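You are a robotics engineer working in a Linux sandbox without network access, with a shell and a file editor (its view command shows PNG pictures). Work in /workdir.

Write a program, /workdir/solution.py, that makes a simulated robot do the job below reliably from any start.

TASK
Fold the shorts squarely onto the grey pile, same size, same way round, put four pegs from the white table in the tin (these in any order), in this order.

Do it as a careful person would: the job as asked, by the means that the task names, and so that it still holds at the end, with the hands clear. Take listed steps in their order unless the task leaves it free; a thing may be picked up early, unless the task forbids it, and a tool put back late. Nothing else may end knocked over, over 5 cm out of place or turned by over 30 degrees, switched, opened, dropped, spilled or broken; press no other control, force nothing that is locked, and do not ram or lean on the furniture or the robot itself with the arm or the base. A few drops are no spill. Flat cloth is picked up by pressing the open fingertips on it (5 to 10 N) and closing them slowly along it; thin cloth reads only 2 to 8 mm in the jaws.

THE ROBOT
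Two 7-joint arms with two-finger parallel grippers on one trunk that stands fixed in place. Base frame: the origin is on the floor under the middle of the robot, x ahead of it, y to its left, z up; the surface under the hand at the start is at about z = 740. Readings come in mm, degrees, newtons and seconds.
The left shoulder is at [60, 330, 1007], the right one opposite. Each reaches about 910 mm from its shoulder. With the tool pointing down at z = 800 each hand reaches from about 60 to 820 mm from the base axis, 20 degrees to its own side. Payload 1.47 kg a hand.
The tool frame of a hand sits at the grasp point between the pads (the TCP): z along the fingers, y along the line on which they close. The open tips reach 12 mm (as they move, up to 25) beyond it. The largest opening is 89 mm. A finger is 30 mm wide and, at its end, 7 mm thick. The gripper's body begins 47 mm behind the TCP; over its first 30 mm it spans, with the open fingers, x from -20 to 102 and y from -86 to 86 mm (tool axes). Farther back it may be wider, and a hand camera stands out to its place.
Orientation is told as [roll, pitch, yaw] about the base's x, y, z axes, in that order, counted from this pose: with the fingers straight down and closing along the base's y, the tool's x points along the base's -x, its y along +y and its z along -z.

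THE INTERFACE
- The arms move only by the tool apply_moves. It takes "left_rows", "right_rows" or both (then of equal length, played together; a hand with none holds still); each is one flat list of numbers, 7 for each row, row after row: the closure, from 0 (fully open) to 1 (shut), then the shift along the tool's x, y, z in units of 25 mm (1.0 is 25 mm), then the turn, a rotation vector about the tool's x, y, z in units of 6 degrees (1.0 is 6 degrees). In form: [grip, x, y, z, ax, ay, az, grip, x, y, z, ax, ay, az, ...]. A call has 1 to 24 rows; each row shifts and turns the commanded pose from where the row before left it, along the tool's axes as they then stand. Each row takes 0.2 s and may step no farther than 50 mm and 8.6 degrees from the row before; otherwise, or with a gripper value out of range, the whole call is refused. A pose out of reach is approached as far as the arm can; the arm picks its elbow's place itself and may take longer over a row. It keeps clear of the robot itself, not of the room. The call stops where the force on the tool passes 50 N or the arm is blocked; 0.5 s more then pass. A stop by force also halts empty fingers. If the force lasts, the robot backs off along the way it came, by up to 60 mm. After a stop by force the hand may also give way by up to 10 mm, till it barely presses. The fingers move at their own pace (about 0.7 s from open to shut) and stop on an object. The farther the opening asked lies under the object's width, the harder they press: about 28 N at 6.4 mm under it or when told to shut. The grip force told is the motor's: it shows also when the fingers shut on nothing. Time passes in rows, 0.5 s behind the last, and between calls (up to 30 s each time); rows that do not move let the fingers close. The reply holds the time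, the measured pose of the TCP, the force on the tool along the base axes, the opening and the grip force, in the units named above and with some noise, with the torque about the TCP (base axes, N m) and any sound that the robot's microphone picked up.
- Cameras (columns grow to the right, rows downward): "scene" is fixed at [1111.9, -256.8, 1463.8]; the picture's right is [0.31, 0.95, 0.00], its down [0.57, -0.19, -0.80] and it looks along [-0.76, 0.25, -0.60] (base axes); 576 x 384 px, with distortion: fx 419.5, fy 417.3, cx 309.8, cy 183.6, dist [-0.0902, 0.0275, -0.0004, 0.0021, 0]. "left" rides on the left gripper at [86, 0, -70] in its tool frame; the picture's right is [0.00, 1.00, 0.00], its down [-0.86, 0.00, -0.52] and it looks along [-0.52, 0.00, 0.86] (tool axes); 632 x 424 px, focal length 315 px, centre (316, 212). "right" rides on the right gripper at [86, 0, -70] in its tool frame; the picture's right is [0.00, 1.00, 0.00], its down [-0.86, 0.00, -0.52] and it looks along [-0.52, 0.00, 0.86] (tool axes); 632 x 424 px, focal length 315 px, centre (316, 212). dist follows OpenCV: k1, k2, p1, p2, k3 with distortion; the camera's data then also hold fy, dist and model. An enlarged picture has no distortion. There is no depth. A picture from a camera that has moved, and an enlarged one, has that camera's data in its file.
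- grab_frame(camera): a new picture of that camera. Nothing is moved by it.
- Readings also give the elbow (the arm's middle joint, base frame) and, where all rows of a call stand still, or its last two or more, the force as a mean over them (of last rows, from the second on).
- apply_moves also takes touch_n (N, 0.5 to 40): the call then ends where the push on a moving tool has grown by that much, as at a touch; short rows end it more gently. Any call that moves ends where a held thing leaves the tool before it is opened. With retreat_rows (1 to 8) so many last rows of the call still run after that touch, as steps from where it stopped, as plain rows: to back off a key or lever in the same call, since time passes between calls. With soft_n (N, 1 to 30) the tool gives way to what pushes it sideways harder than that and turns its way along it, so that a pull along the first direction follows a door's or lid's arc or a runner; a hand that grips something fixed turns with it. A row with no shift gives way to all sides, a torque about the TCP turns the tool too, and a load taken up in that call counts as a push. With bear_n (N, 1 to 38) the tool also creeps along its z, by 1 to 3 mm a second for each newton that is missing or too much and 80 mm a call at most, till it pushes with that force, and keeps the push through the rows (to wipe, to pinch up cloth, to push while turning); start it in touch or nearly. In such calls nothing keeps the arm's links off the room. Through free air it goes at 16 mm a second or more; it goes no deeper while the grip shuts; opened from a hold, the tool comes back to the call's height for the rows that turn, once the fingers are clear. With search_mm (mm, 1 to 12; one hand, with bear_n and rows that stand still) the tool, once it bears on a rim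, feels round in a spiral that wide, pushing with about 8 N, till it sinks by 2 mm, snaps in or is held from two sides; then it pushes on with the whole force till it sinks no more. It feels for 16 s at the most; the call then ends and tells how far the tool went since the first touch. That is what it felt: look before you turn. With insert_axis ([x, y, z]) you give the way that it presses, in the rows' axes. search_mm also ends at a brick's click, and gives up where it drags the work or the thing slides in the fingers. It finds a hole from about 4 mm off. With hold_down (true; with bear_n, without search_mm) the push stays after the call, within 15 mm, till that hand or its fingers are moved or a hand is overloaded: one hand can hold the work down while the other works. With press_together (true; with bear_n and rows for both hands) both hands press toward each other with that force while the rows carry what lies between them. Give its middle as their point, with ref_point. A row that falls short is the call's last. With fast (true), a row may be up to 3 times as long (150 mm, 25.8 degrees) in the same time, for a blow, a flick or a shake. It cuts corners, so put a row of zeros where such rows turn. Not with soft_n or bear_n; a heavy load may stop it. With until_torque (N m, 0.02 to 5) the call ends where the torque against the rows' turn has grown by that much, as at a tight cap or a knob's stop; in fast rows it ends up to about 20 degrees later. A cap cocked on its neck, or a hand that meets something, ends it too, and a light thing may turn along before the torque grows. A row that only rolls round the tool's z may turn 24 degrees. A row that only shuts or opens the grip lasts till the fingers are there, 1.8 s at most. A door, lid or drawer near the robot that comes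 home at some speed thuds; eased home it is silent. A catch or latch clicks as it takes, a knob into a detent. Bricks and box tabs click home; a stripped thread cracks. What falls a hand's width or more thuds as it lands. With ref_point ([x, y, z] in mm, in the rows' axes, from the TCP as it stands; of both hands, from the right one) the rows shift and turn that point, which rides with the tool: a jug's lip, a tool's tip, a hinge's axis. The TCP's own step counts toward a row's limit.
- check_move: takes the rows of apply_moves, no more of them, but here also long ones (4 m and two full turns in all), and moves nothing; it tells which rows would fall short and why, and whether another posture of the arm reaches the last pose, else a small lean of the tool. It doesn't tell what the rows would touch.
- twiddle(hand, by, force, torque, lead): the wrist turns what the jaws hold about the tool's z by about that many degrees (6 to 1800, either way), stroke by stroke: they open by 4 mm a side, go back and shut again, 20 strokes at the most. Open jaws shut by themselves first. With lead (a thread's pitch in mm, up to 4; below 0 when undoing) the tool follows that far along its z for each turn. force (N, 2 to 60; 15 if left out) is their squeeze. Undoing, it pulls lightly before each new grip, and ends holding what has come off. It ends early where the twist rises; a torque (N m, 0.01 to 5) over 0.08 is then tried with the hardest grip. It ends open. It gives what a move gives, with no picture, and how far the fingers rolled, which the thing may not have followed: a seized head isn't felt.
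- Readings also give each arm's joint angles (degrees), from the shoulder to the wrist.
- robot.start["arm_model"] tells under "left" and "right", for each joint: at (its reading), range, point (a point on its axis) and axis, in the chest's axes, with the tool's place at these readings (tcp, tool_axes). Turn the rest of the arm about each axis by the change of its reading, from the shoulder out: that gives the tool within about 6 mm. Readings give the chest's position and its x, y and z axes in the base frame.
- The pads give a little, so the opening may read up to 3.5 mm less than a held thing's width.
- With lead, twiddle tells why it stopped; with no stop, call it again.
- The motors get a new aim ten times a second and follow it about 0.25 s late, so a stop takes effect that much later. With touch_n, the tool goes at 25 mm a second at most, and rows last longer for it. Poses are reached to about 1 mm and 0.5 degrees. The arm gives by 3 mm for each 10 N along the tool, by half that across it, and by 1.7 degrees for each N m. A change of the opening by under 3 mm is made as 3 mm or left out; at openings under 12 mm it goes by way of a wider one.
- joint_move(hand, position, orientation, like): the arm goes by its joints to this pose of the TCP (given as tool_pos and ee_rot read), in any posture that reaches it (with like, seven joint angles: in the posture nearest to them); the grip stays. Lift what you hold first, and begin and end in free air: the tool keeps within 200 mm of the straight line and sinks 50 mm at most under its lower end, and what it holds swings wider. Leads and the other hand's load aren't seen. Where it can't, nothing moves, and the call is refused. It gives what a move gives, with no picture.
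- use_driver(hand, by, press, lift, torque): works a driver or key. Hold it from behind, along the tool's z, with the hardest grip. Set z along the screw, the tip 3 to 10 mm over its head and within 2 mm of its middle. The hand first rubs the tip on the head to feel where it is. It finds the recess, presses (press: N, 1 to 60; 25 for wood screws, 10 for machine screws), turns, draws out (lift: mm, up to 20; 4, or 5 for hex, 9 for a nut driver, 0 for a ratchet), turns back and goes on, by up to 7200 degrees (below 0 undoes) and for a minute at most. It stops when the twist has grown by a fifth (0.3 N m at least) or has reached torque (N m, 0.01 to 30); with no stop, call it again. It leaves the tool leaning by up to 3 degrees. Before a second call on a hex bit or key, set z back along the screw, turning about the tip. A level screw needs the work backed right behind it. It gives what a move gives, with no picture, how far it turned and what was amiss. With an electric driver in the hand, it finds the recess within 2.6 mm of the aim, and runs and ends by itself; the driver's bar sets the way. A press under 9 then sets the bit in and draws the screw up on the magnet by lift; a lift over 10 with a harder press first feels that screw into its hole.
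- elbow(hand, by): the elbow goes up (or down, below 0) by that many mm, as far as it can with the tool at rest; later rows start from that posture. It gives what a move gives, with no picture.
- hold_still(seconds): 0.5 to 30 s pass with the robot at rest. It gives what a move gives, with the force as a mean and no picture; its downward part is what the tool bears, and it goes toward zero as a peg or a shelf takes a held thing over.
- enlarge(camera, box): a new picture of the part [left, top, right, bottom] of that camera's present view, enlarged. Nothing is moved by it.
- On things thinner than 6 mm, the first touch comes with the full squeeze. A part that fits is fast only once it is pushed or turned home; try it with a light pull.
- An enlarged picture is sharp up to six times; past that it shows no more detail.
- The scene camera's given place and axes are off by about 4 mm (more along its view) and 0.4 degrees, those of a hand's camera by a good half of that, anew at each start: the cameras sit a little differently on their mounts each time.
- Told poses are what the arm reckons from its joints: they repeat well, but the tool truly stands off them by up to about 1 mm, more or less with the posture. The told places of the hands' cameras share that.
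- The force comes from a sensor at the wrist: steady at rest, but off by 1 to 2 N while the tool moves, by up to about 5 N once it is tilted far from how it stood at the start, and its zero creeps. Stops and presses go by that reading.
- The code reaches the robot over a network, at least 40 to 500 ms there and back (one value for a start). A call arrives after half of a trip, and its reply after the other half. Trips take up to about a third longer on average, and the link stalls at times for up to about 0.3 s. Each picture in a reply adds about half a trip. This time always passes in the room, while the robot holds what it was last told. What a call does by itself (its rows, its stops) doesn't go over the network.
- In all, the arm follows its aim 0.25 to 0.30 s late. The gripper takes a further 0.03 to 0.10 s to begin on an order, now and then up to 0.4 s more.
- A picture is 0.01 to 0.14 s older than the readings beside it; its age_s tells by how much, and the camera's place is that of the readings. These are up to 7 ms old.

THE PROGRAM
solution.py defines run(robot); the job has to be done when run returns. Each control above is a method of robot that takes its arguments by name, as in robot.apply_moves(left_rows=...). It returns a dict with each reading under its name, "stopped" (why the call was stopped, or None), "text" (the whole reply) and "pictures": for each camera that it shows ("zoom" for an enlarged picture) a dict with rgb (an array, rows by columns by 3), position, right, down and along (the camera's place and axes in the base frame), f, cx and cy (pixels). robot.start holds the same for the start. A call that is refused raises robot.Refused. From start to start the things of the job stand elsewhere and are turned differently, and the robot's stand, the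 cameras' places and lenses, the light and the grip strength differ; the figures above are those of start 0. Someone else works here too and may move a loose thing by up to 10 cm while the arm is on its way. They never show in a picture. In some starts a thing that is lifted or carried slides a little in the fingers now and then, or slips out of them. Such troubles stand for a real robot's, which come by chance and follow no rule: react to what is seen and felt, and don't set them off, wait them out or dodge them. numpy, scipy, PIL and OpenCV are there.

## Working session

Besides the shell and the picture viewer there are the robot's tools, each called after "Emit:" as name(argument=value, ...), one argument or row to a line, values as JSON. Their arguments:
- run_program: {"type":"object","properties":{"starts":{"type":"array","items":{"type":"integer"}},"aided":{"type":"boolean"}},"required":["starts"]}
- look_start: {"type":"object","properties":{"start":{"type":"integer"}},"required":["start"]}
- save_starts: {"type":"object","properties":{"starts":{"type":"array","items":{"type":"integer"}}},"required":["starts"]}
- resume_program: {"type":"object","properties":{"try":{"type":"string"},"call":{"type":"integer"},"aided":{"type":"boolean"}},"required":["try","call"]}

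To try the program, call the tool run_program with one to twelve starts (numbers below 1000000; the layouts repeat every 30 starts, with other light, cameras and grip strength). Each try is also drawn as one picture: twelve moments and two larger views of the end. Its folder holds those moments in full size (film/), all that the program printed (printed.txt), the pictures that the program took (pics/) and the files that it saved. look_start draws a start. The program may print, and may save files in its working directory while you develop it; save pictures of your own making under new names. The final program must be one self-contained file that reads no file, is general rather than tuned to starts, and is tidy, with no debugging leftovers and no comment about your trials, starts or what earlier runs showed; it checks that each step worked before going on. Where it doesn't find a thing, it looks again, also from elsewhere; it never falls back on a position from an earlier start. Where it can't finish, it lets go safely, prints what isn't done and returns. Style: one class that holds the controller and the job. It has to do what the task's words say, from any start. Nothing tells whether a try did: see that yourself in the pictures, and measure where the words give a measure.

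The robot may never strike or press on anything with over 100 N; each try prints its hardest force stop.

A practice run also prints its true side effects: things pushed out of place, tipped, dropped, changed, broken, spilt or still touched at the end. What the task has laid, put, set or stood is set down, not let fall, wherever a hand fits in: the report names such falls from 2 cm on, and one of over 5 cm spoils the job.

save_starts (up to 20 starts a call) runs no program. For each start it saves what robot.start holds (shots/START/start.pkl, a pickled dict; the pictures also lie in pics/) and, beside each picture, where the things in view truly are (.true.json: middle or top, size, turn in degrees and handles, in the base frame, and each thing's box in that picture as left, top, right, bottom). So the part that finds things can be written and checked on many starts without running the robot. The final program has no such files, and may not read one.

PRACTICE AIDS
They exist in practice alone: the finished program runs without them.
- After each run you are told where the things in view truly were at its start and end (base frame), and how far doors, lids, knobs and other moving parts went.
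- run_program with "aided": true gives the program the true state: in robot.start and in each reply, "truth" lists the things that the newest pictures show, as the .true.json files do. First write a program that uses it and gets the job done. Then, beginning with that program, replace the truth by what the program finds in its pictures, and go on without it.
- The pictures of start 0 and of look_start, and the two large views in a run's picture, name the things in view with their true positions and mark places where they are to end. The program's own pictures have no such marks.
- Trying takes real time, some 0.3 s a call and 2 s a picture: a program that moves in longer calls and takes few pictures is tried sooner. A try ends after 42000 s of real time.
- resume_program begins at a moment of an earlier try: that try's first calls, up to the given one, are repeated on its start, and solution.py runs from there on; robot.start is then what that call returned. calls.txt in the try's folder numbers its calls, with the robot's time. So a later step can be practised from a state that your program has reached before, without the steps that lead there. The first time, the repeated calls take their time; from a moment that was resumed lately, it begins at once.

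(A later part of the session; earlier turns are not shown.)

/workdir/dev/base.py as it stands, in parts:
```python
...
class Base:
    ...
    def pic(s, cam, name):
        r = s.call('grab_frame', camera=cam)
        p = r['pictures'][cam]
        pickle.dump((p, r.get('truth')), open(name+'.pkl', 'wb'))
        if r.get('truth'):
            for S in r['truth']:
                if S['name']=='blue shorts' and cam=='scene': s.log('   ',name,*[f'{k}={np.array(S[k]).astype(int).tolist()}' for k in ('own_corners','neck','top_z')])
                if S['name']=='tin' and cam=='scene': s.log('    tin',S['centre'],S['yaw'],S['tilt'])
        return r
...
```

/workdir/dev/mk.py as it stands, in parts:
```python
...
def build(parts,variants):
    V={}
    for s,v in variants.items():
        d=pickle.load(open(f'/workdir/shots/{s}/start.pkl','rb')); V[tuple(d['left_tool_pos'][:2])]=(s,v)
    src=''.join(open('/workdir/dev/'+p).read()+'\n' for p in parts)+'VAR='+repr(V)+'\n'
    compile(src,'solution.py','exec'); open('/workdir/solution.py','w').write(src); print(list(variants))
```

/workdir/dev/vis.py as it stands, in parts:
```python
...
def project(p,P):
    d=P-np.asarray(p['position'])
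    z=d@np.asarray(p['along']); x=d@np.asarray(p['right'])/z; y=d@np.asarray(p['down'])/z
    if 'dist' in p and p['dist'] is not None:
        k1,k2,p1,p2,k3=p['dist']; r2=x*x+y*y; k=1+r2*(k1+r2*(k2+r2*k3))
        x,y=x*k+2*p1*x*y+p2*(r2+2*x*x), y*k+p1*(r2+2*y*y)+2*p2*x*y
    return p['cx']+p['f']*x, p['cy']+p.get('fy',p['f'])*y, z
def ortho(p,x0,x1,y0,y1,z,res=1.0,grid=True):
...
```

View /workdir/start0/pics/000_scene.png

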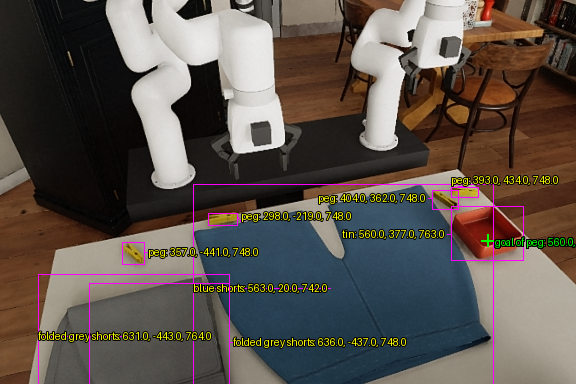

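```bash
cd /workdir; cat > tmp/lay.py <<'E'
import json,pickle,sys
import numpy as np
def things(s):
    th={}
    for c in ['scene','left','right']:
        for t in json.load(open(f'/workdir/shots/{s}/pics/000_{c}.true.json'))['things']:
            th[(t['name'],tuple(t.get('centre',t.get('top'))))]=t
    return list(th.values())
if __name__=='__main__':
  for s in range(30):
    T=things(s)+ (things(s+30) if s<10 else [])
    S=[t for t in T if t['name']=='blue shorts'][0]; xh=S['neck'][0]-480; yc=S['neck'][1]
    P=sorted([t for t in T if t['name']=='folded grey shorts'],key=lambda t:-t['centre'][2])
    tin=[t for t in T if t['name']=='tin']
    pg={tuple(t['centre'][:2]):t['yaw'] for t in T if t['name']=='peg'}
    print(s,f'xh={xh:.0f} yc={yc:.0f}','pile',(P[0]['centre'][:2],P[0]['yaw'],P[0]['centre'][2]) if P else None,'tin',(tin[0]['centre'][0]-xh,tin[0]['centre'][1]-yc,tin[0]['yaw']) if tin else None,'pegs(a,dy)',[(int(k[0]-xh),int(k[1]-yc),int(v)) for k,v in pg.items()])
E
python3 tmp/lay.py; ls runs/006_start2
```

```text
0 xh=325 yc=20 pile ([631.0, -443.0], -88.0, 764.0) tin (235.0, 357.0, -90.0) pegs(a,dy) [(-27, -239, -95), (79, 342, 18), (32, -461, -148), (68, 414, -116)]
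1 xh=325 yc=70 pile None tin (179.0, 403.0, -175.0) pegs(a,dy) [(29, -361, -14), (433, 283, -11), (12, 411, 114), (37, -448, -154)]
2 xh=275 yc=70 pile ([516.0, -395.0], -89.0, 765.0) tin (308.0, 392.0, -173.0) pegs(a,dy) [(19, 351, 174), (39, -441, -177), (27, -357, -1), (179, 351, 144)]
3 xh=275 yc=120 pile ([516.0, -345.0], -89.0, 765.0) tin (403.0, 407.0, 179.0) pegs(a,dy) [(43, -362, 10), (-2, -596, 142), (123, 349, -155), (5, 393, -78), (6, 393, -78)]
4 xh=325 yc=120 pile ([568.0, -356.0], -88.0, 764.0) tin (235.0, 357.0, -90.0) pegs(a,dy) [(14, -420, 167), (-26, -314, 78), (29, 421, -54), (110, 351, 104)]
5 xh=225 yc=70 pile None tin (235.0, 357.0, -90.0) pegs(a,dy) [(45, -346, -14), (43, -403, -174), (380, 306, 102), (97, 396, -90), (46, -346, -14)]
6 xh=275 yc=120 pile ([531.0, -345.0], -88.0, 765.0) tin (235.0, 357.0, -90.0) pegs(a,dy) [(11, 395, 53), (111, 356, -88), (44, -568, 110), (46, -339, -15)]
7 xh=325 yc=20 pile ([571.0, -456.0], -88.0, 764.0) tin (235.0, 357.0, -90.0) pegs(a,dy) [(103, 412, -2), (45, -458, 175), (47, -380, 7), (106, 334, 7)]
8 xh=275 yc=70 pile ([529.0, -406.0], -90.0, 764.0) tin (235.0, 357.0, -90.0) pegs(a,dy) [(49, -360, -34), (135, 366, -74), (35, -428, 179), (-21, 253, 78)]
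9 xh=225 yc=20 pile ([479.0, -458.0], -89.0, 764.0) tin (235.0, 357.0, -90.0) pegs(a,dy) [(82, 345, 8), (45, -333, 3), (17, -438, -178), (72, 422, -34)]
10 xh=275 yc=70 pile ([595.0, -396.0], -86.0, 764.0) tin (235.0, 357.0, -90.0) pegs(a,dy) [(41, -528, 126), (-13, -429, -106), (77, 394, -90), (406, 352, 162)]
11 xh=375 yc=70 pile None tin None pegs(a,dy) [(-26, 135, 72), (27, -436, 154), (71, 366, 28), (45, -355, 26)]
12 xh=325 yc=120 pile ([570.0, -352.0], -87.0, 764.0) tin (235.0, 390.0, 0.0) pegs(a,dy) [(31, -358, -13), (34, -519, -51), (356, 322, -59), (95, 387, 115)]
13 xh=275 yc=-30 pile ([529.0, -502.0], -91.0, 764.0) tin (235.0, 357.0, -90.0) pegs(a,dy) [(-3, 393, 27), (33, -361, 180), (85, 352, -20), (-13, -497, -62)]
14 xh=225 yc=70 pile None tin (235.0, 357.0, -90.0) pegs(a,dy) [(22, -350, -13), (-14, 387, 98), (14, -531, 45), (68, 335, -178)]
15 xh=275 yc=120 pile None tin (235.0, 357.0, -90.0) pegs(a,dy) [(46, -367, 4), (67, 411, -149), (-31, 406, 80), (40, -484, -125)]
16 xh=375 yc=20 pile ([645.0, -452.0], -90.0, 764.0) tin (237.0, 398.0, -86.0) pegs(a,dy) [(-7, 370, 48), (12, -337, -5), (92, -373, -74), (89, 337, -13)]
17 xh=325 yc=-30 pile None tin (224.0, 391.0, -5.0) pegs(a,dy) [(104, 365, -72), (21, 371, -142), (19, -389, -31), (29, -522, 116)]
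18 xh=325 yc=20 pile ([593.0, -451.0], -90.0, 764.0) tin (235.0, 357.0, -90.0) pegs(a,dy) [(33, -490, 78), (50, -365, -7), (78, 414, -157), (-5, 396, 65)]
19 xh=325 yc=20 pile None tin (235.0, 357.0, -90.0) pegs(a,dy) [(53, 387, -92), (112, 388, 89), (51, -352, -16), (33, -437, 150)]
20 xh=225 yc=120 pile ([492.0, -350.0], -87.0, 764.0) tin (235.0, 357.0, -90.0) pegs(a,dy) [(58, -341, -6), (5, -459, 68), (71, 395, 141), (-25, 197, 75)]
21 xh=325 yc=120 pile ([588.0, -355.0], -87.0, 764.0) tin (235.0, 357.0, -90.0) pegs(a,dy) [(15, 355, -171), (19, -455, 162), (122, 415, 72), (49, -362, -11)]
22 xh=325 yc=170 pile None tin None pegs(a,dy) [(61, 363, -57), (25, -359, -11), (0, 410, 84), (67, -478, 152)]
23 xh=275 yc=-30 pile ([537.0, -493.0], -88.0, 764.0) tin (235.0, 357.0, -90.0) pegs(a,dy) [(38, -343, -11), (395, 320, -60), (-19, 262, 89), (55, -419, -158)]
24 xh=225 yc=170 pile None tin (338.0, 398.0, -79.0) pegs(a,dy) [(215, 390, -97), (33, -400, -165), (138, 388, -157), (-18, -320, -93)]
25 xh=375 yc=-130 pile None tin (235.0, 357.0, -90.0) pegs(a,dy) [(112, 357, 67), (16, -449, -165), (24, 381, -19), (39, -378, 10)]
26 xh=375 yc=20 pile ([616.0, -445.0], -89.0, 765.0) tin (228.0, 390.0, -4.0) pegs(a,dy) [(21, -374, -5), (-18, 378, -75), (34, 365, 75), (45, -475, -167)]
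27 xh=225 yc=170 pile ([466.0, -296.0], -89.0, 765.0) tin (309.0, 388.0, 92.0) pegs(a,dy) [(23, -591, -104), (4, -384, 75), (146, 356, 158), (11, 360, 41)]
28 xh=275 yc=120 pile ([559.0, -357.0], -88.0, 764.0) tin (439.0, 392.0, -83.0) pegs(a,dy) [(-12, 396, 56), (75, -485, -175), (183, 398, -8), (41, -370, -19)]
29 xh=325 yc=70 pile ([634.0, -388.0], -88.0, 764.0) tin (235.0, 357.0, -90.0) pegs(a,dy) [(48, -509, -69), (130, 360, 82), (99, -348, 162), (83, 353, 89)]
calls.txt
e1.pkl
e2.pkl
e3.pkl
f1.pkl
f2.pkl
film
film.png
gl.pkl
gr.pkl
h1.pkl
h2.pkl
h3.pkl
h4.pkl
h5.pkl
log.txt
pics
printed.txt
solution.py
w0.pkl
w1.pkl
```

```bash
cd /workdir; python3 -c "
import json
print(json.dumps(json.load(open('shots/0/pics/000_scene.true.json')),indent=0).replace('\n',' ')[:3000])"; python3 dev/show.py 006 f1 f2 o:f2 only=2,32,21,13 h=280
```

```text
{ "time_s": 0.0, "things": [ { "name": "blue shorts", "centre": [ 563.0, 20.0, 742.0 ], "corners": [ [ 325.0, 338.0, 745.0 ], [ 325.0, -298.0, 745.0 ], [ 805.0, -179.0, 746.0 ], [ 804.0, 215.0, 750.0 ] ], "top_z": 757.0, "own_corners": [ [ 325.0, 338.0, 745.0 ], [ 325.0, -298.0, 745.0 ], [ 805.0, -179.0, 746.0 ], [ 804.0, 215.0, 750.0 ] ], "lies_open": 1.0, "neck": [ 805.0, 20.0, 742.0 ], "box": [ 193, 184, 493, 397 ] }, { "name": "peg", "centre": [ 298.0, -219.0, 748.0 ], "size": [ 72.0, 18.0, 16.0 ], "yaw": -95.0, "tilt": 0, "foot_top_z": [ 740.0, 756.0 ], "box": [ 208, 213, 237, 225 ] }, { "name": "peg tin", "top": [ 560.0, 377.0, 744.0 ], "size": [ 114.0, 114.0 ], "yaw": -90.0 }, { "name": "peg", "centre": [ 404.0, 362.0, 748.0 ], "size": [ 72.0, 18.0, 16.0 ], "yaw": 18.0, "tilt": 0, "foot_top_z": [ 740.0, 756.0 ], "box": [ 432, 190, 458, 209 ] }, { "name": "peg", "centre": [ 357.0, -441.0, 748.0 ], "size": [ 72.0, 18.0, 16.0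 ], "yaw": -148.0, "tilt": 0, "foot_top_z": [ 740.0, 756.0 ], "box": [ 122, 242, 144, 264 ] }, { "name": "peg", "centre": [ 393.0, 434.0, 748.0 ], "size": [ 72.0, 18.0, 16.0 ], "yaw": -116.0, "tilt": 0, "foot_top_z": [ 740.0, 756.0 ], "box": [ 451, 187, 478, 197 ] }, { "name": "tin", "centre": [ 560.0, 377.0, 763.0 ], "size": [ 120.0, 120.0, 45.0 ], "yaw": -90.0, "tilt": 0, "foot_top_z": [ 740.0, 786.0 ], "box": [ 451, 206, 523, 260 ] }, { "name": "folded grey shorts", "centre": [ 631.0, -443.0, 764.0 ], "size": [ 317.0, 278.0, 16.0 ], "yaw": -88.0, "tilt": 0, "foot_top_z": [ 756.0, 772.0 ], "box": [ 38, 274, 229, 397 ] }, { "name": "folded grey shorts", "centre": [ 636.0, -437.0, 748.0 ], "size": [ 317.0, 278.0, 16.0 ], "yaw": -91.0, "tilt": 0, "foot_top_z": [ 740.0, 756.0 ], "box": [ 89, 283, 229, 397 ] } ] }
```

View /workdir/tmp/a.png

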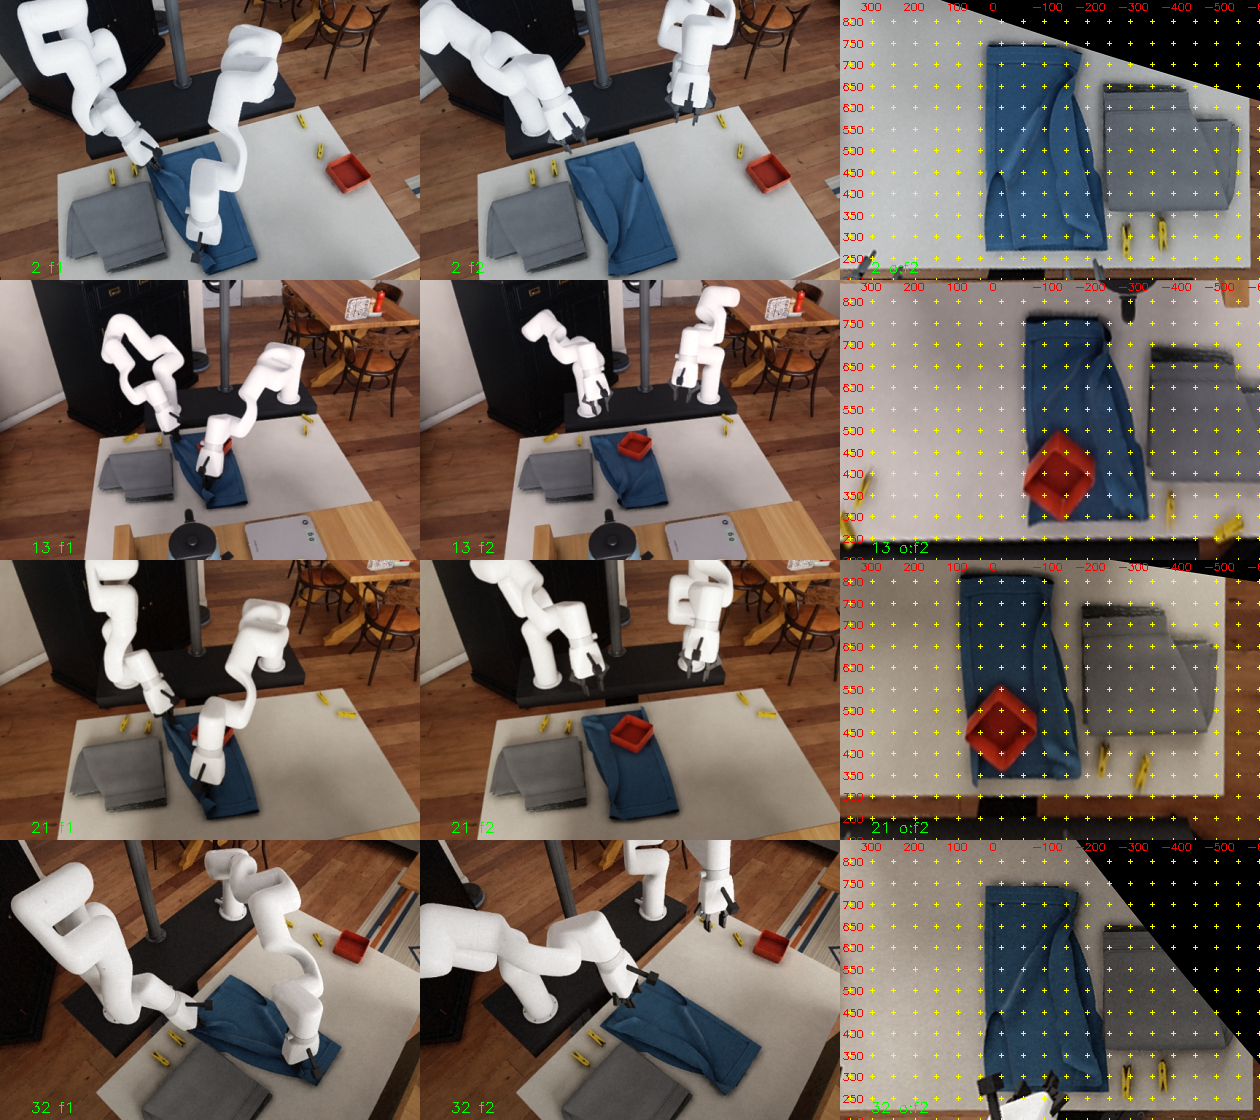

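```bash
cd /workdir; python3 dev/show.py 006 t0 t1 t2 only=9,39,13,21,14 h=300; cat runs/006_start9/log.txt | cut -c1-260 | head -30
```

```text
9 {'tin': [0, 27, 0], 'mode': 'edge'}
[1] jm t=5.3  | l tip=[403 362 832] f=[0.2, 0.0, 0.2] gap=88.8 gf=0.1 q=[-15 -14  10 152   4  43  82]
[2] jm t=9.2  | r tip=[345 110 783] f=[0.2, 0.0, -0.1] gap=88.8 gf=0.0 q=[ 38  24  20 115 -12  43   8]
[3]  t=10.2  | l tip=[403 362 763] f=[0.1, 0.0, -0.1] gap=29.6 gf=0.1 q=[-16  -2  11 154   2  28  83] | r tip=[345 110 747] f=[0.3, 0.2, -0.2] gap=45.2 gf=0.0 q=[ 39  28  18 116 -14  38  10]
[4] grip tin t=11.2  | l tip=[403 362 762] f=[0.0, 0.2, -0.1] gap=2.8 gf=25.5 q=[-16  -2  11 154   2  28  83]
[5] hold t=13.4  | r tip=[346 113 740] f=[0.1, 0.2, 9.1] gap=44.8 gf=0.3 q=[ 39  29  18 115 -14  37  10]
[7] pull t=14.5  | l tip=[403 371 761] f=[0.0, -2.1, 0.0] gap=2.8 gf=24.9 q=[-17  -2  10 154   2  28  82]
[8] pull t=15.5  | l tip=[403 378 762] f=[-0.9, -4.5, -0.2] gap=2.8 gf=25.5 q=[-17  -2   9 154   2  28  80]
[9] pull t=16.5  | l tip=[402 387 762] f=[-1.0, -6.7, 0.1] gap=2.8 gf=24.8 q=[-18  -2   8 154   2  28  78]
    t2 own_corners=[[235, 338, 744], [230, -285, 744], [694, -162, 745], [699, 229, 749]] neck=[696, 37, 742] top_z=757
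    tin [462.0, 401.0, 763.0] -90.0 0
[12] open t=18.1  | l tip=[403 389 762] f=[0.2, 0.0, 0.1] gap=30.0 gf=0.1 q=[-18  -2   8 154   1  28  80]
[13]  t=19.1  | l tip=[403 389 843] f=[-0.2, 0.1, 0.0] gap=30.0 gf=0.1 q=[-17 -15   8 150   3  44  78] | r tip=[345 110 790] f=[0.0, 0.0, -0.2] gap=44.8 gf=0.0 q=[ 38  23  20 115 -11  44   8]
tilts {'left': 0, 'right': 0} {'left': 10, 'right': 30}
[14] jm t=21.5  | l tip=[620 206 793] f=[0.3, 0.1, -0.1] gap=30.0 gf=0.1 q=[ -5  31  20 102 -14  49  -4]
[15] jm t=23.1  | r tip=[271 298 794] f=[-0.2, 0.3, -0.1] gap=44.8 gf=0.0 q=[71 47  1 73 -1 60 32]
[16] down t=24.2  | l tip=[620 207 747] f=[0.3, 0.0, 0.4] gap=44.8 gf=0.1 q=[ -4  36  18 102 -16  44  -2] | r tip=[271 298 746] f=[0.0, 0.0, 0.3] gap=44.8 gf=0.0 q=[70 51  1 74 -1 55 32]
[17] bear t=25.6  | l tip=[620 206 741] f=[-1.5, 0.6, 7.1] gap=45.2 gf=0.5 q=[ -4  37  18 103 -16  43  -2] | r tip=[271 299 741] f=[-0.5, -1.8, 7.1] gap=45.2 gf=0.9 q=[70 52  1 74 -1 54 32]
[18] close t=28.0  | l tip=[614 191 742] f=[0.5, 1.6, 7.3] gap=3.6 gf=28.5 q=[ -2  36  18 104 -16  43   0] | r tip=[282 286 742] f=[-1.5, 1.6, 6.7] gap=5.2 gf=2.9 q=[69 50  1 78 -1 52 31]
[21] flip t=33.0  | l tip=[ 607 -135  814] f=[-0.1, 0.1, -0.5] gap=3.6 gf=28.4 q=[ 28  48  19  74 -23  46  24] | r tip=[ 288 -204  869] f=[0.1, 0.4, -0.8] gap=3.6 gf=28.5 q=[  70 -116  -63  181  -78   90   28] !! right hand out of reach, approached as far as t
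    f1 own_corners=[[292, -173, 855], [227, -282, 744], [694, -162, 745], [673, -118, 823]] neck=[696, -55, 757] top_z=899
    tin [350.0, -50.0, 793.0] -33.0 23
[23] open t=35.2  | l tip=[ 606 -150  904] f=[0.1, 0.0, 0.0] gap=44.4 gf=0.1 q=[ 30  46  20  63 -21  59  22] | r tip=[ 288 -219  959] f=[-0.1, 0.4, -0.2] gap=44.4 gf=0.1 q=[  76 -101  -36  168  -52   85   27]
[24]  t=37.9  | l tip=[ 375  121 1000] f=[0.5, -0.1, 0.1] gap=44.4 gf=0.1 q=[ 16 -36  15 144  11  51  -5] | r tip=[ 325 -230  950] f=[0.0, 0.0, -0.1] gap=44.4 gf=0.1 q=[ 79 -80 -40 160 -54  81  46]
    f2 own_corners=[[266, -197, 748], [227, -282, 743], [694, -162, 742], [681, -116, 761]] neck=[696, -55, 758] top_z=790
    tin [351.0, -57.0, 773.0] -35.0 2
[26] jm t=41.2  | r tip=[ 671 -175  795] f=[0.1, -0.1, -0.3] gap=44.4 gf=0.1 q=[ 28  42 -19  84  15  57  96]
[28] down t=42.3  | r tip=[ 670 -175  751] f=[0.0, 0.0, 0.3] gap=49.6 gf=0.1 q=[ 28  45 -18  86  16  51  95]
[29] bear t=43.7  | r tip=[ 671 -175  744] f=[-1.0, 0.3, 6.2] gap=50.0 gf=1.8 q=[ 28  46 -18  86  16  51  95]
[30] close t=46.1  | r tip=[ 652 -174  746] f=[2.5, -0.1, 6.8] gap=10.8 gf=26.0 q=[ 29  42 -18  92  16  47  95]
```

View /workdir/tmp/a.png

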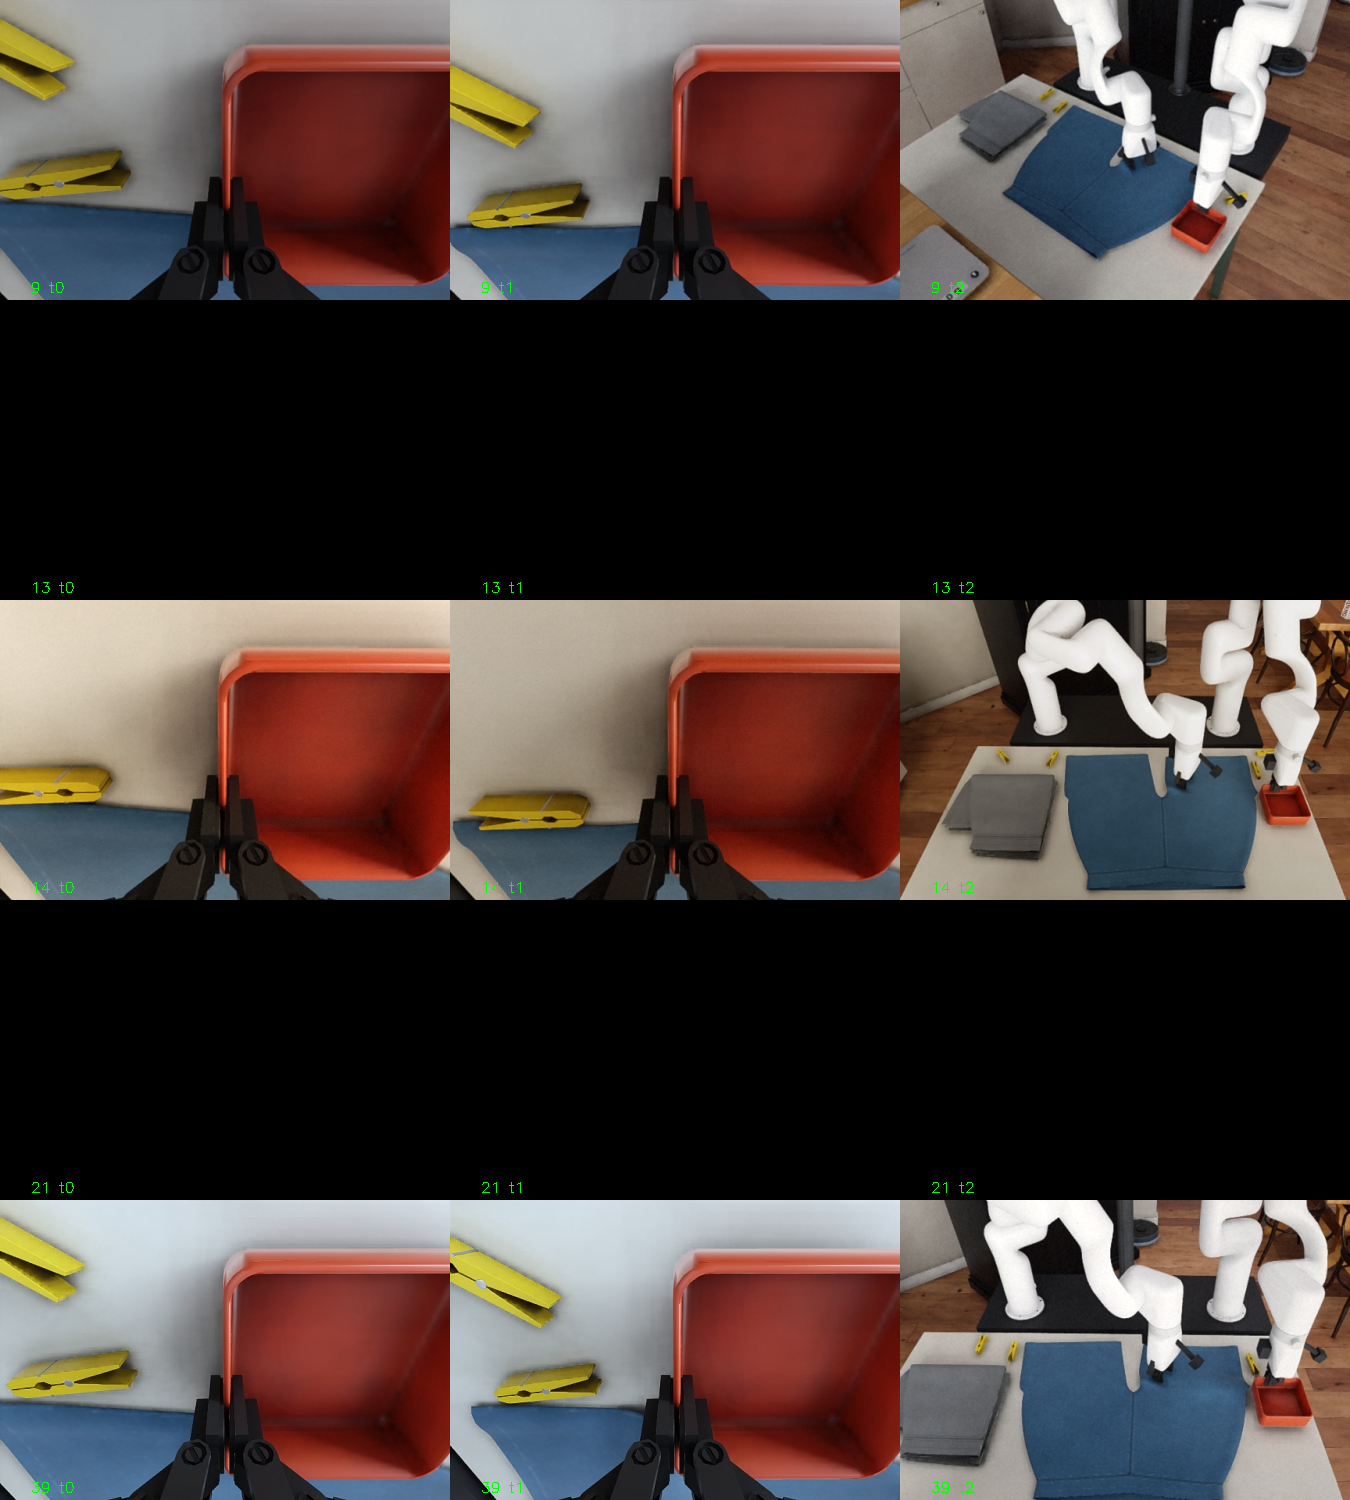

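```bash
cd /workdir; cat > tmp/c.py <<'E'
import sys; sys.path.insert(0,'/workdir/dev'); sys.path.insert(0,'/workdir/tmp')
from vis import *
from lay import things
ims=[]
for s in range(40):
    T=things(s); S=[t for t in T if t['name']=='blue shorts'][0]; xh=S['neck'][0]-480; yc=S['neck'][1]
    d=pickle.load(open(f'/workdir/shots/{s}/start.pkl','rb'))
    p=d['pictures']['left']
    u,v,w=project(p,np.array([xh+175,yc+297,745.]))
    if 30<u<600 and 30<v<400:
        im=ortho(p,xh+100,xh+260,yc+240,yc+400,745,0.55,False)
        cv2.putText(im,f"{s} cam a={p['position'][0]-xh:.0f} dy={p['position'][1]-yc:.0f}",(3,12),0,0.45,(0,255,0),1); ims.append(im[:290,:290])
print(len(ims))
while len(ims)%5: ims.append(ims[0]*0)
cv2.imwrite('/workdir/tmp/a.png',np.vstack([np.hstack(ims[i:i+5]) for i in range(0,len(ims),5)]))
E
python3 tmp/c.py
```

```text
39
```

View /workdir/tmp/a.png

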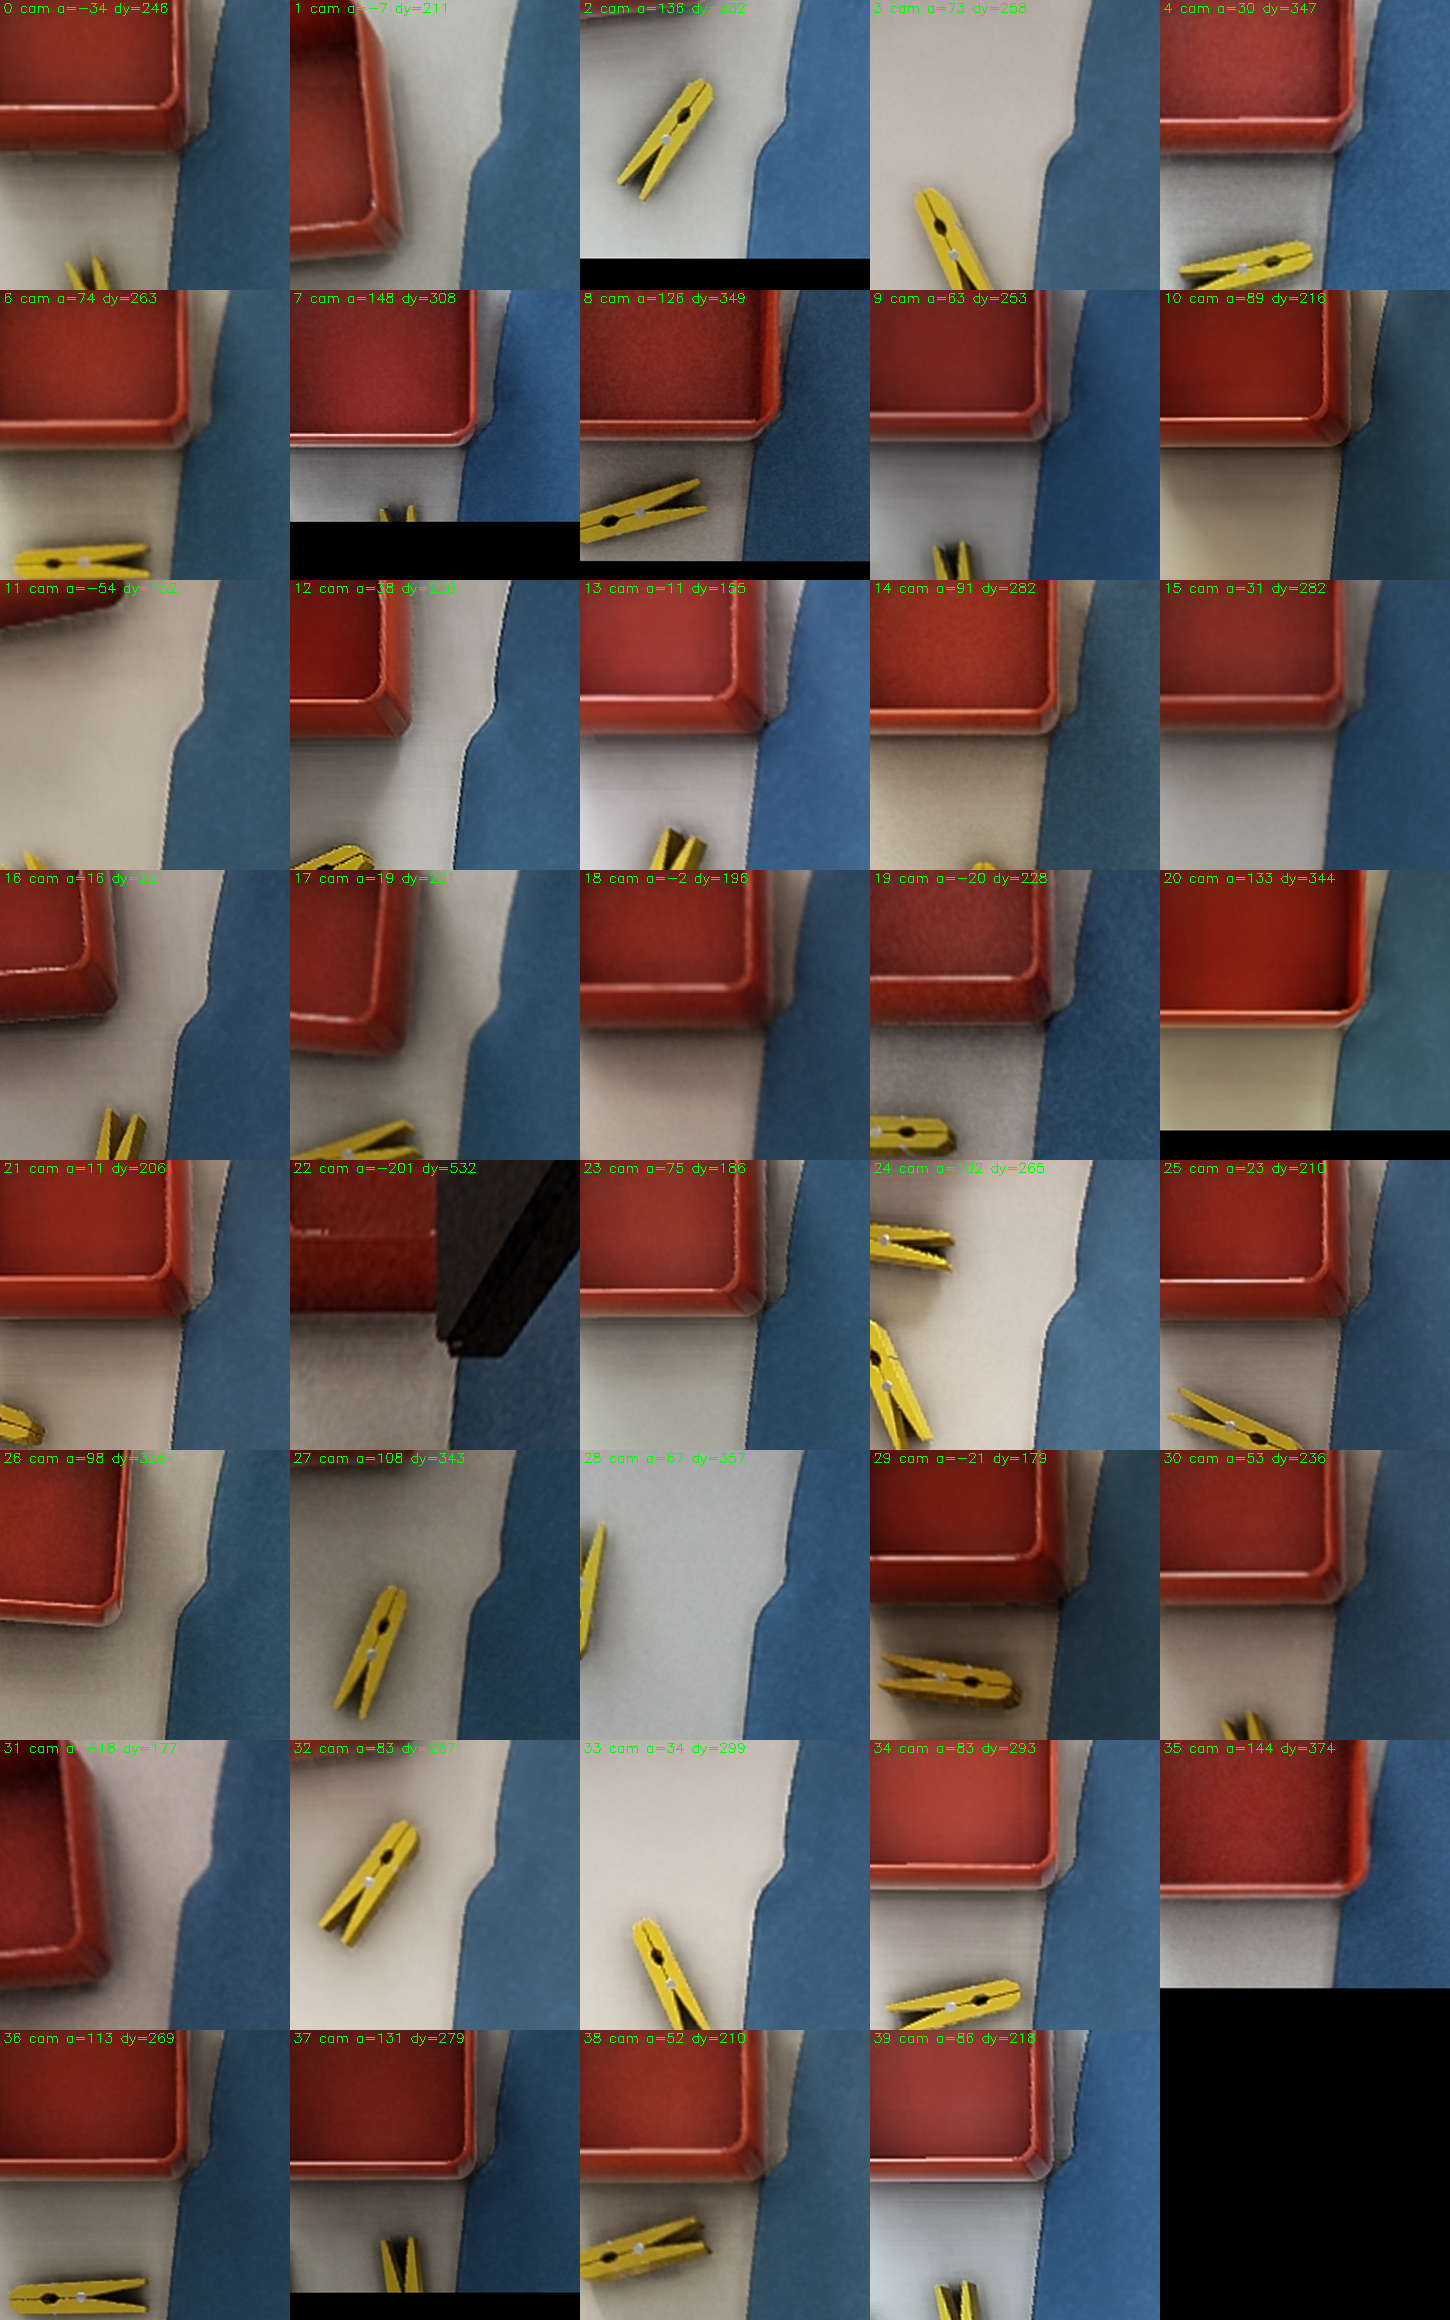

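```bash
cd /workdir; ls runs/005_start2 runs/003_start2 runs/004_start14; sed -n 1,200p dev/e3.py | head -80
```

```text
runs/003_start2:
calls.txt
film
film.png
l_top.pkl
pics
printed.txt
r_side.pkl
r_top.pkl
r_top2.pkl
s0.pkl
solution.py

runs/004_start14:
a.pkl
calls.txt
film
film.png
pics
printed.txt
s1.pkl
s2.pkl
s3.pkl
solution.py

runs/005_start2:
calls.txt
film
film.png
g.pkl
g2.pkl
pics
printed.txt
s1.pkl
s2.pkl
s3.pkl
solution.py
import time
def W(a): return float(np.interp(a,[0,155,180,230,280,330,380,430,480],[316,301,290,280,269,252,230,202,197]))
def run(robot):
    b = Base(robot); t0=time.time(); print('wall',t0)
    x0=round(robot.start['left_tool_pos'][0]); var={496:0,444:1}.get(x0,2); print('variant',var)
    S = shorts(robot.start['truth']); yc=S['neck'][1]; xh=S['neck'][0]-480
    Y=rot(0,0,180)
    if var<2:
        A={'left':(240, W(240)-(12 if var==0 else 32))}
        b.go({'right':([330,-330,950],rot(0,0,-50))})
        RR={'left':Y}
    else:
        A={'left':(380,W(380)-12),'right':(50,W(50)-12)}
        RR={'left':Y,'right':rot(25,0,0)}
    def arc(h,t,dz=0):
        a,w=A[h]
        return ([xh+a, yc+w*math.cos(t), 770+dz+0.8*w*math.sin(t)], RR[h] if h=='left' else rot(25,0,-30*min(1,max(0,t/math.pi*2-1))))
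    b.call('joint_move', hand='left', position=arc('left',0,50)[0], orientation=[0,0,180], like=[0,20,0,100,0,70,0])
    if var==2: b.go({'right':arc('right',0,50)})
    b.go({h:(*arc(h,0,2),G(45)) for h in A})
    print(b.last['text'])
    pinch(b,list(A),n=4)
    b.pic('left','g')
    b.go(*[{h:arc(h,t) for h in A} for t in np.radians(np.arange(7.5,91,7.5))], tag='up'); print(b.last['text'])
    truth(b,'s1')
    b.go(*[{h:arc(h,t) for h in A} for t in np.radians(np.arange(97.5,173,7.5))],{h:arc(h,math.pi,8) for h in A}, tag='down');print(b.last['text'])
    truth(b,'s2'); b.pic('left','g2')
    b.go({h:(None,None,G(50)) for h in A},{h:(arc(h,math.pi,120)[0],) for h in A},step=25,tag='open')
    b.go({'left':([xh+200,yc+100,1000],)})
    truth(b,'s3')
    print('wall',time.time(), time.time()-t0)
```

```bash
cd /workdir; python3 dev/show.py 005 s1 s2 s3 o:s3 h=290
```

```text
(no output)
```

View /workdir/tmp/a.png

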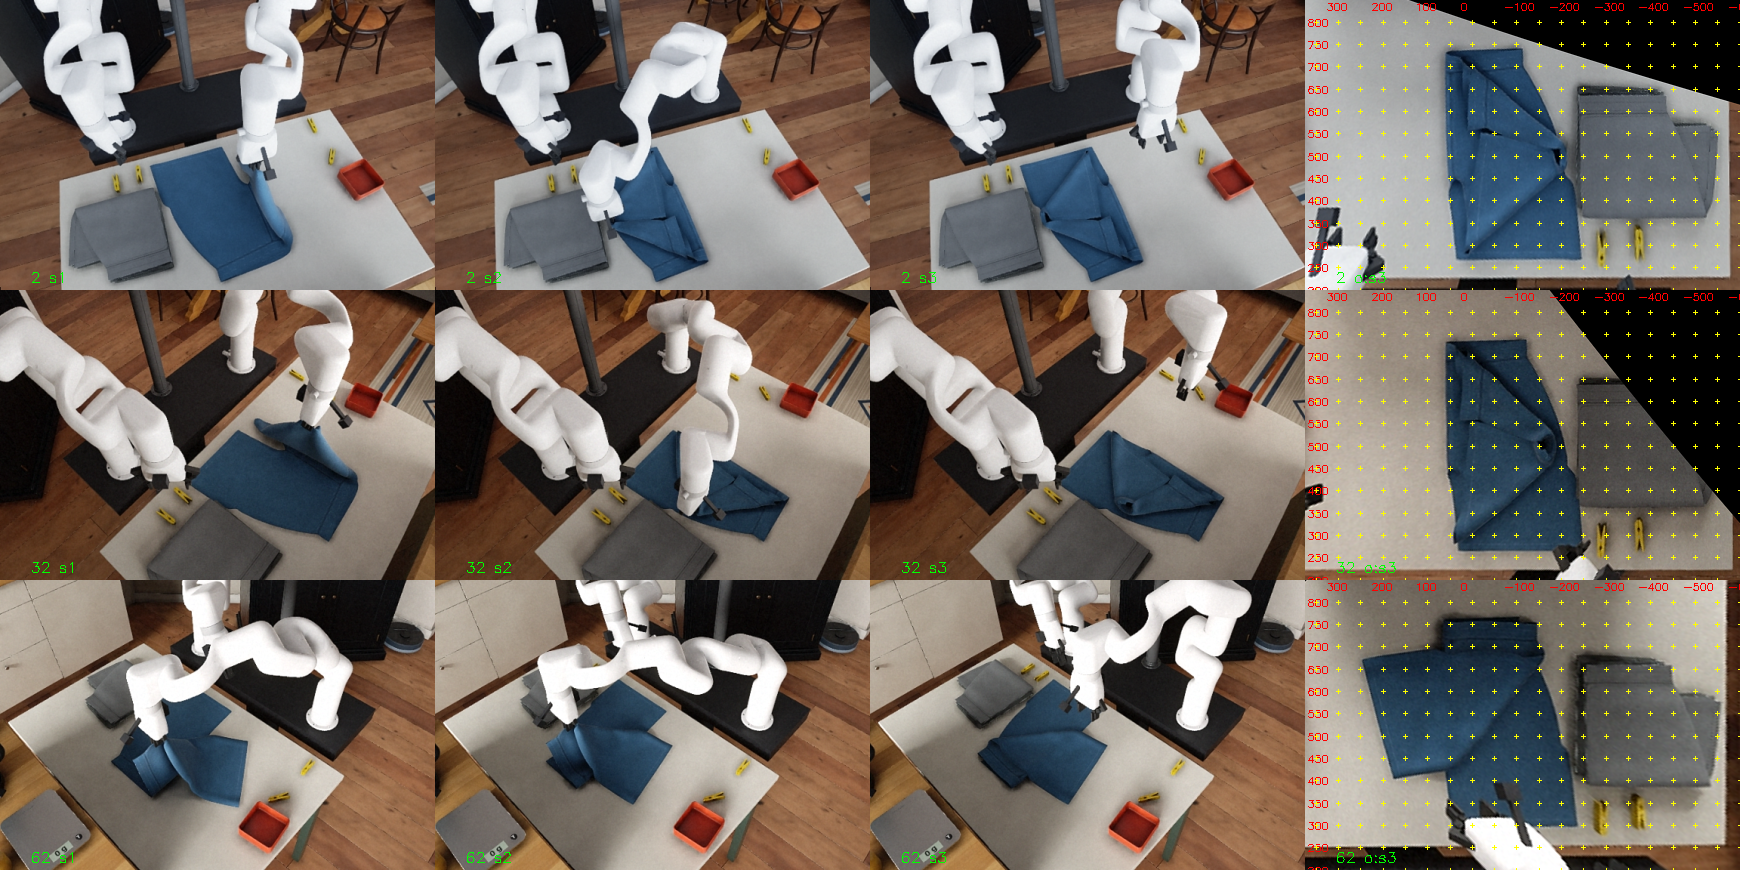

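```bash
cd /workdir; python3 - <<'E'
import pickle
d=pickle.load(open('shots/2/start.pkl','rb'))
print(d['arm_model']['right']['range'], d['arm_model']['left']['range'])
print(d.keys())
E
grep -h "reach" runs/006_start*/log.txt | sed 's/.*!! //' | cut -c1-400 | head; grep -h REFUSED runs/006_start*/log.txt | cut -c1-400
```

```text
[[-175.0, 175.0], [-116.0, 118.0], [-175.0, 175.0], [-3.0, 181.0], [-175.0, 175.0], [-95.0, 178.0], [-175.0, 175.0]] [[-175.0, 175.0], [-116.0, 118.0], [-175.0, 175.0], [-3.0, 181.0], [-175.0, 175.0], [-95.0, 178.0], [-175.0, 175.0]]
dict_keys(['stopped', 'text', 'time', 'left_tool_pos', 'left_ee_rot', 'left_ft_force', 'left_wrist_torque', 'left_finger_gap', 'left_grip_force', 'left_joint angles', 'left_elbow', 'right_tool_pos', 'right_ee_rot', 'right_ft_force', 'right_wrist_torque', 'right_finger_gap', 'right_grip_force', 'right_joint angles', 'right_elbow', 'chest position', 'chest axes', 'pictures', 'arm_model'])
right hand out of reach, approached as far as the arm can: row 21 (row 21: joint 4 at its end (1 is at the shoulder); short by 19.0 mm and 0.0 degrees)
right hand out of reach, approached as far as the arm can: row 19 (row 19: the arm would meet the other arm; short by 24.0 mm and 7.0 degrees)
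left hand out of reach, approached as far as the arm can: row 9 (row 9: the arm is stretched; short by 5.0 mm and 1.0 degrees)
right hand out of reach, approached as far as the arm can: row 8 (row 8: the arm is stretched; short by 11.0 mm and 2.0 degrees)
right hand out of reach, approached as far as the arm can: row 19 (row 19: the arm would meet the other arm; short by 25.0 mm and 7.0 degrees)
right hand out of reach, approached as far as the arm can: row 3 (row 3: the arm would meet the other arm; short by 13.0 mm and 0.0 degrees)
right hand out of reach, approached as far as the arm can: row 2 (row 2: the arm would meet the other arm; short by 12.0 mm and 0.0 degrees)
right hand out of reach, approached as far as the arm can: row 7 (row 7: the arm is stretched; short by 0.0 mm and 0.0 degrees)
right hand out of reach, approached as far as the arm can: row 20 (row 20: joint 2, 4 at its end (1 is at the shoulder); short by 24.0 mm and 0.0 degrees)
right hand out of reach, approached as far as the arm can: row 20 (row 20: joint 2, 4 at its end (1 is at the shoulder); short by 20.0 mm and 0.0 degrees)
REFUSED right [424.47811621 301.05134188 818.63430853] it found no way there; nothing moved
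REFUSED right [268.50584027 446.04000735 820.56023357] it found no way there; nothing moved
```

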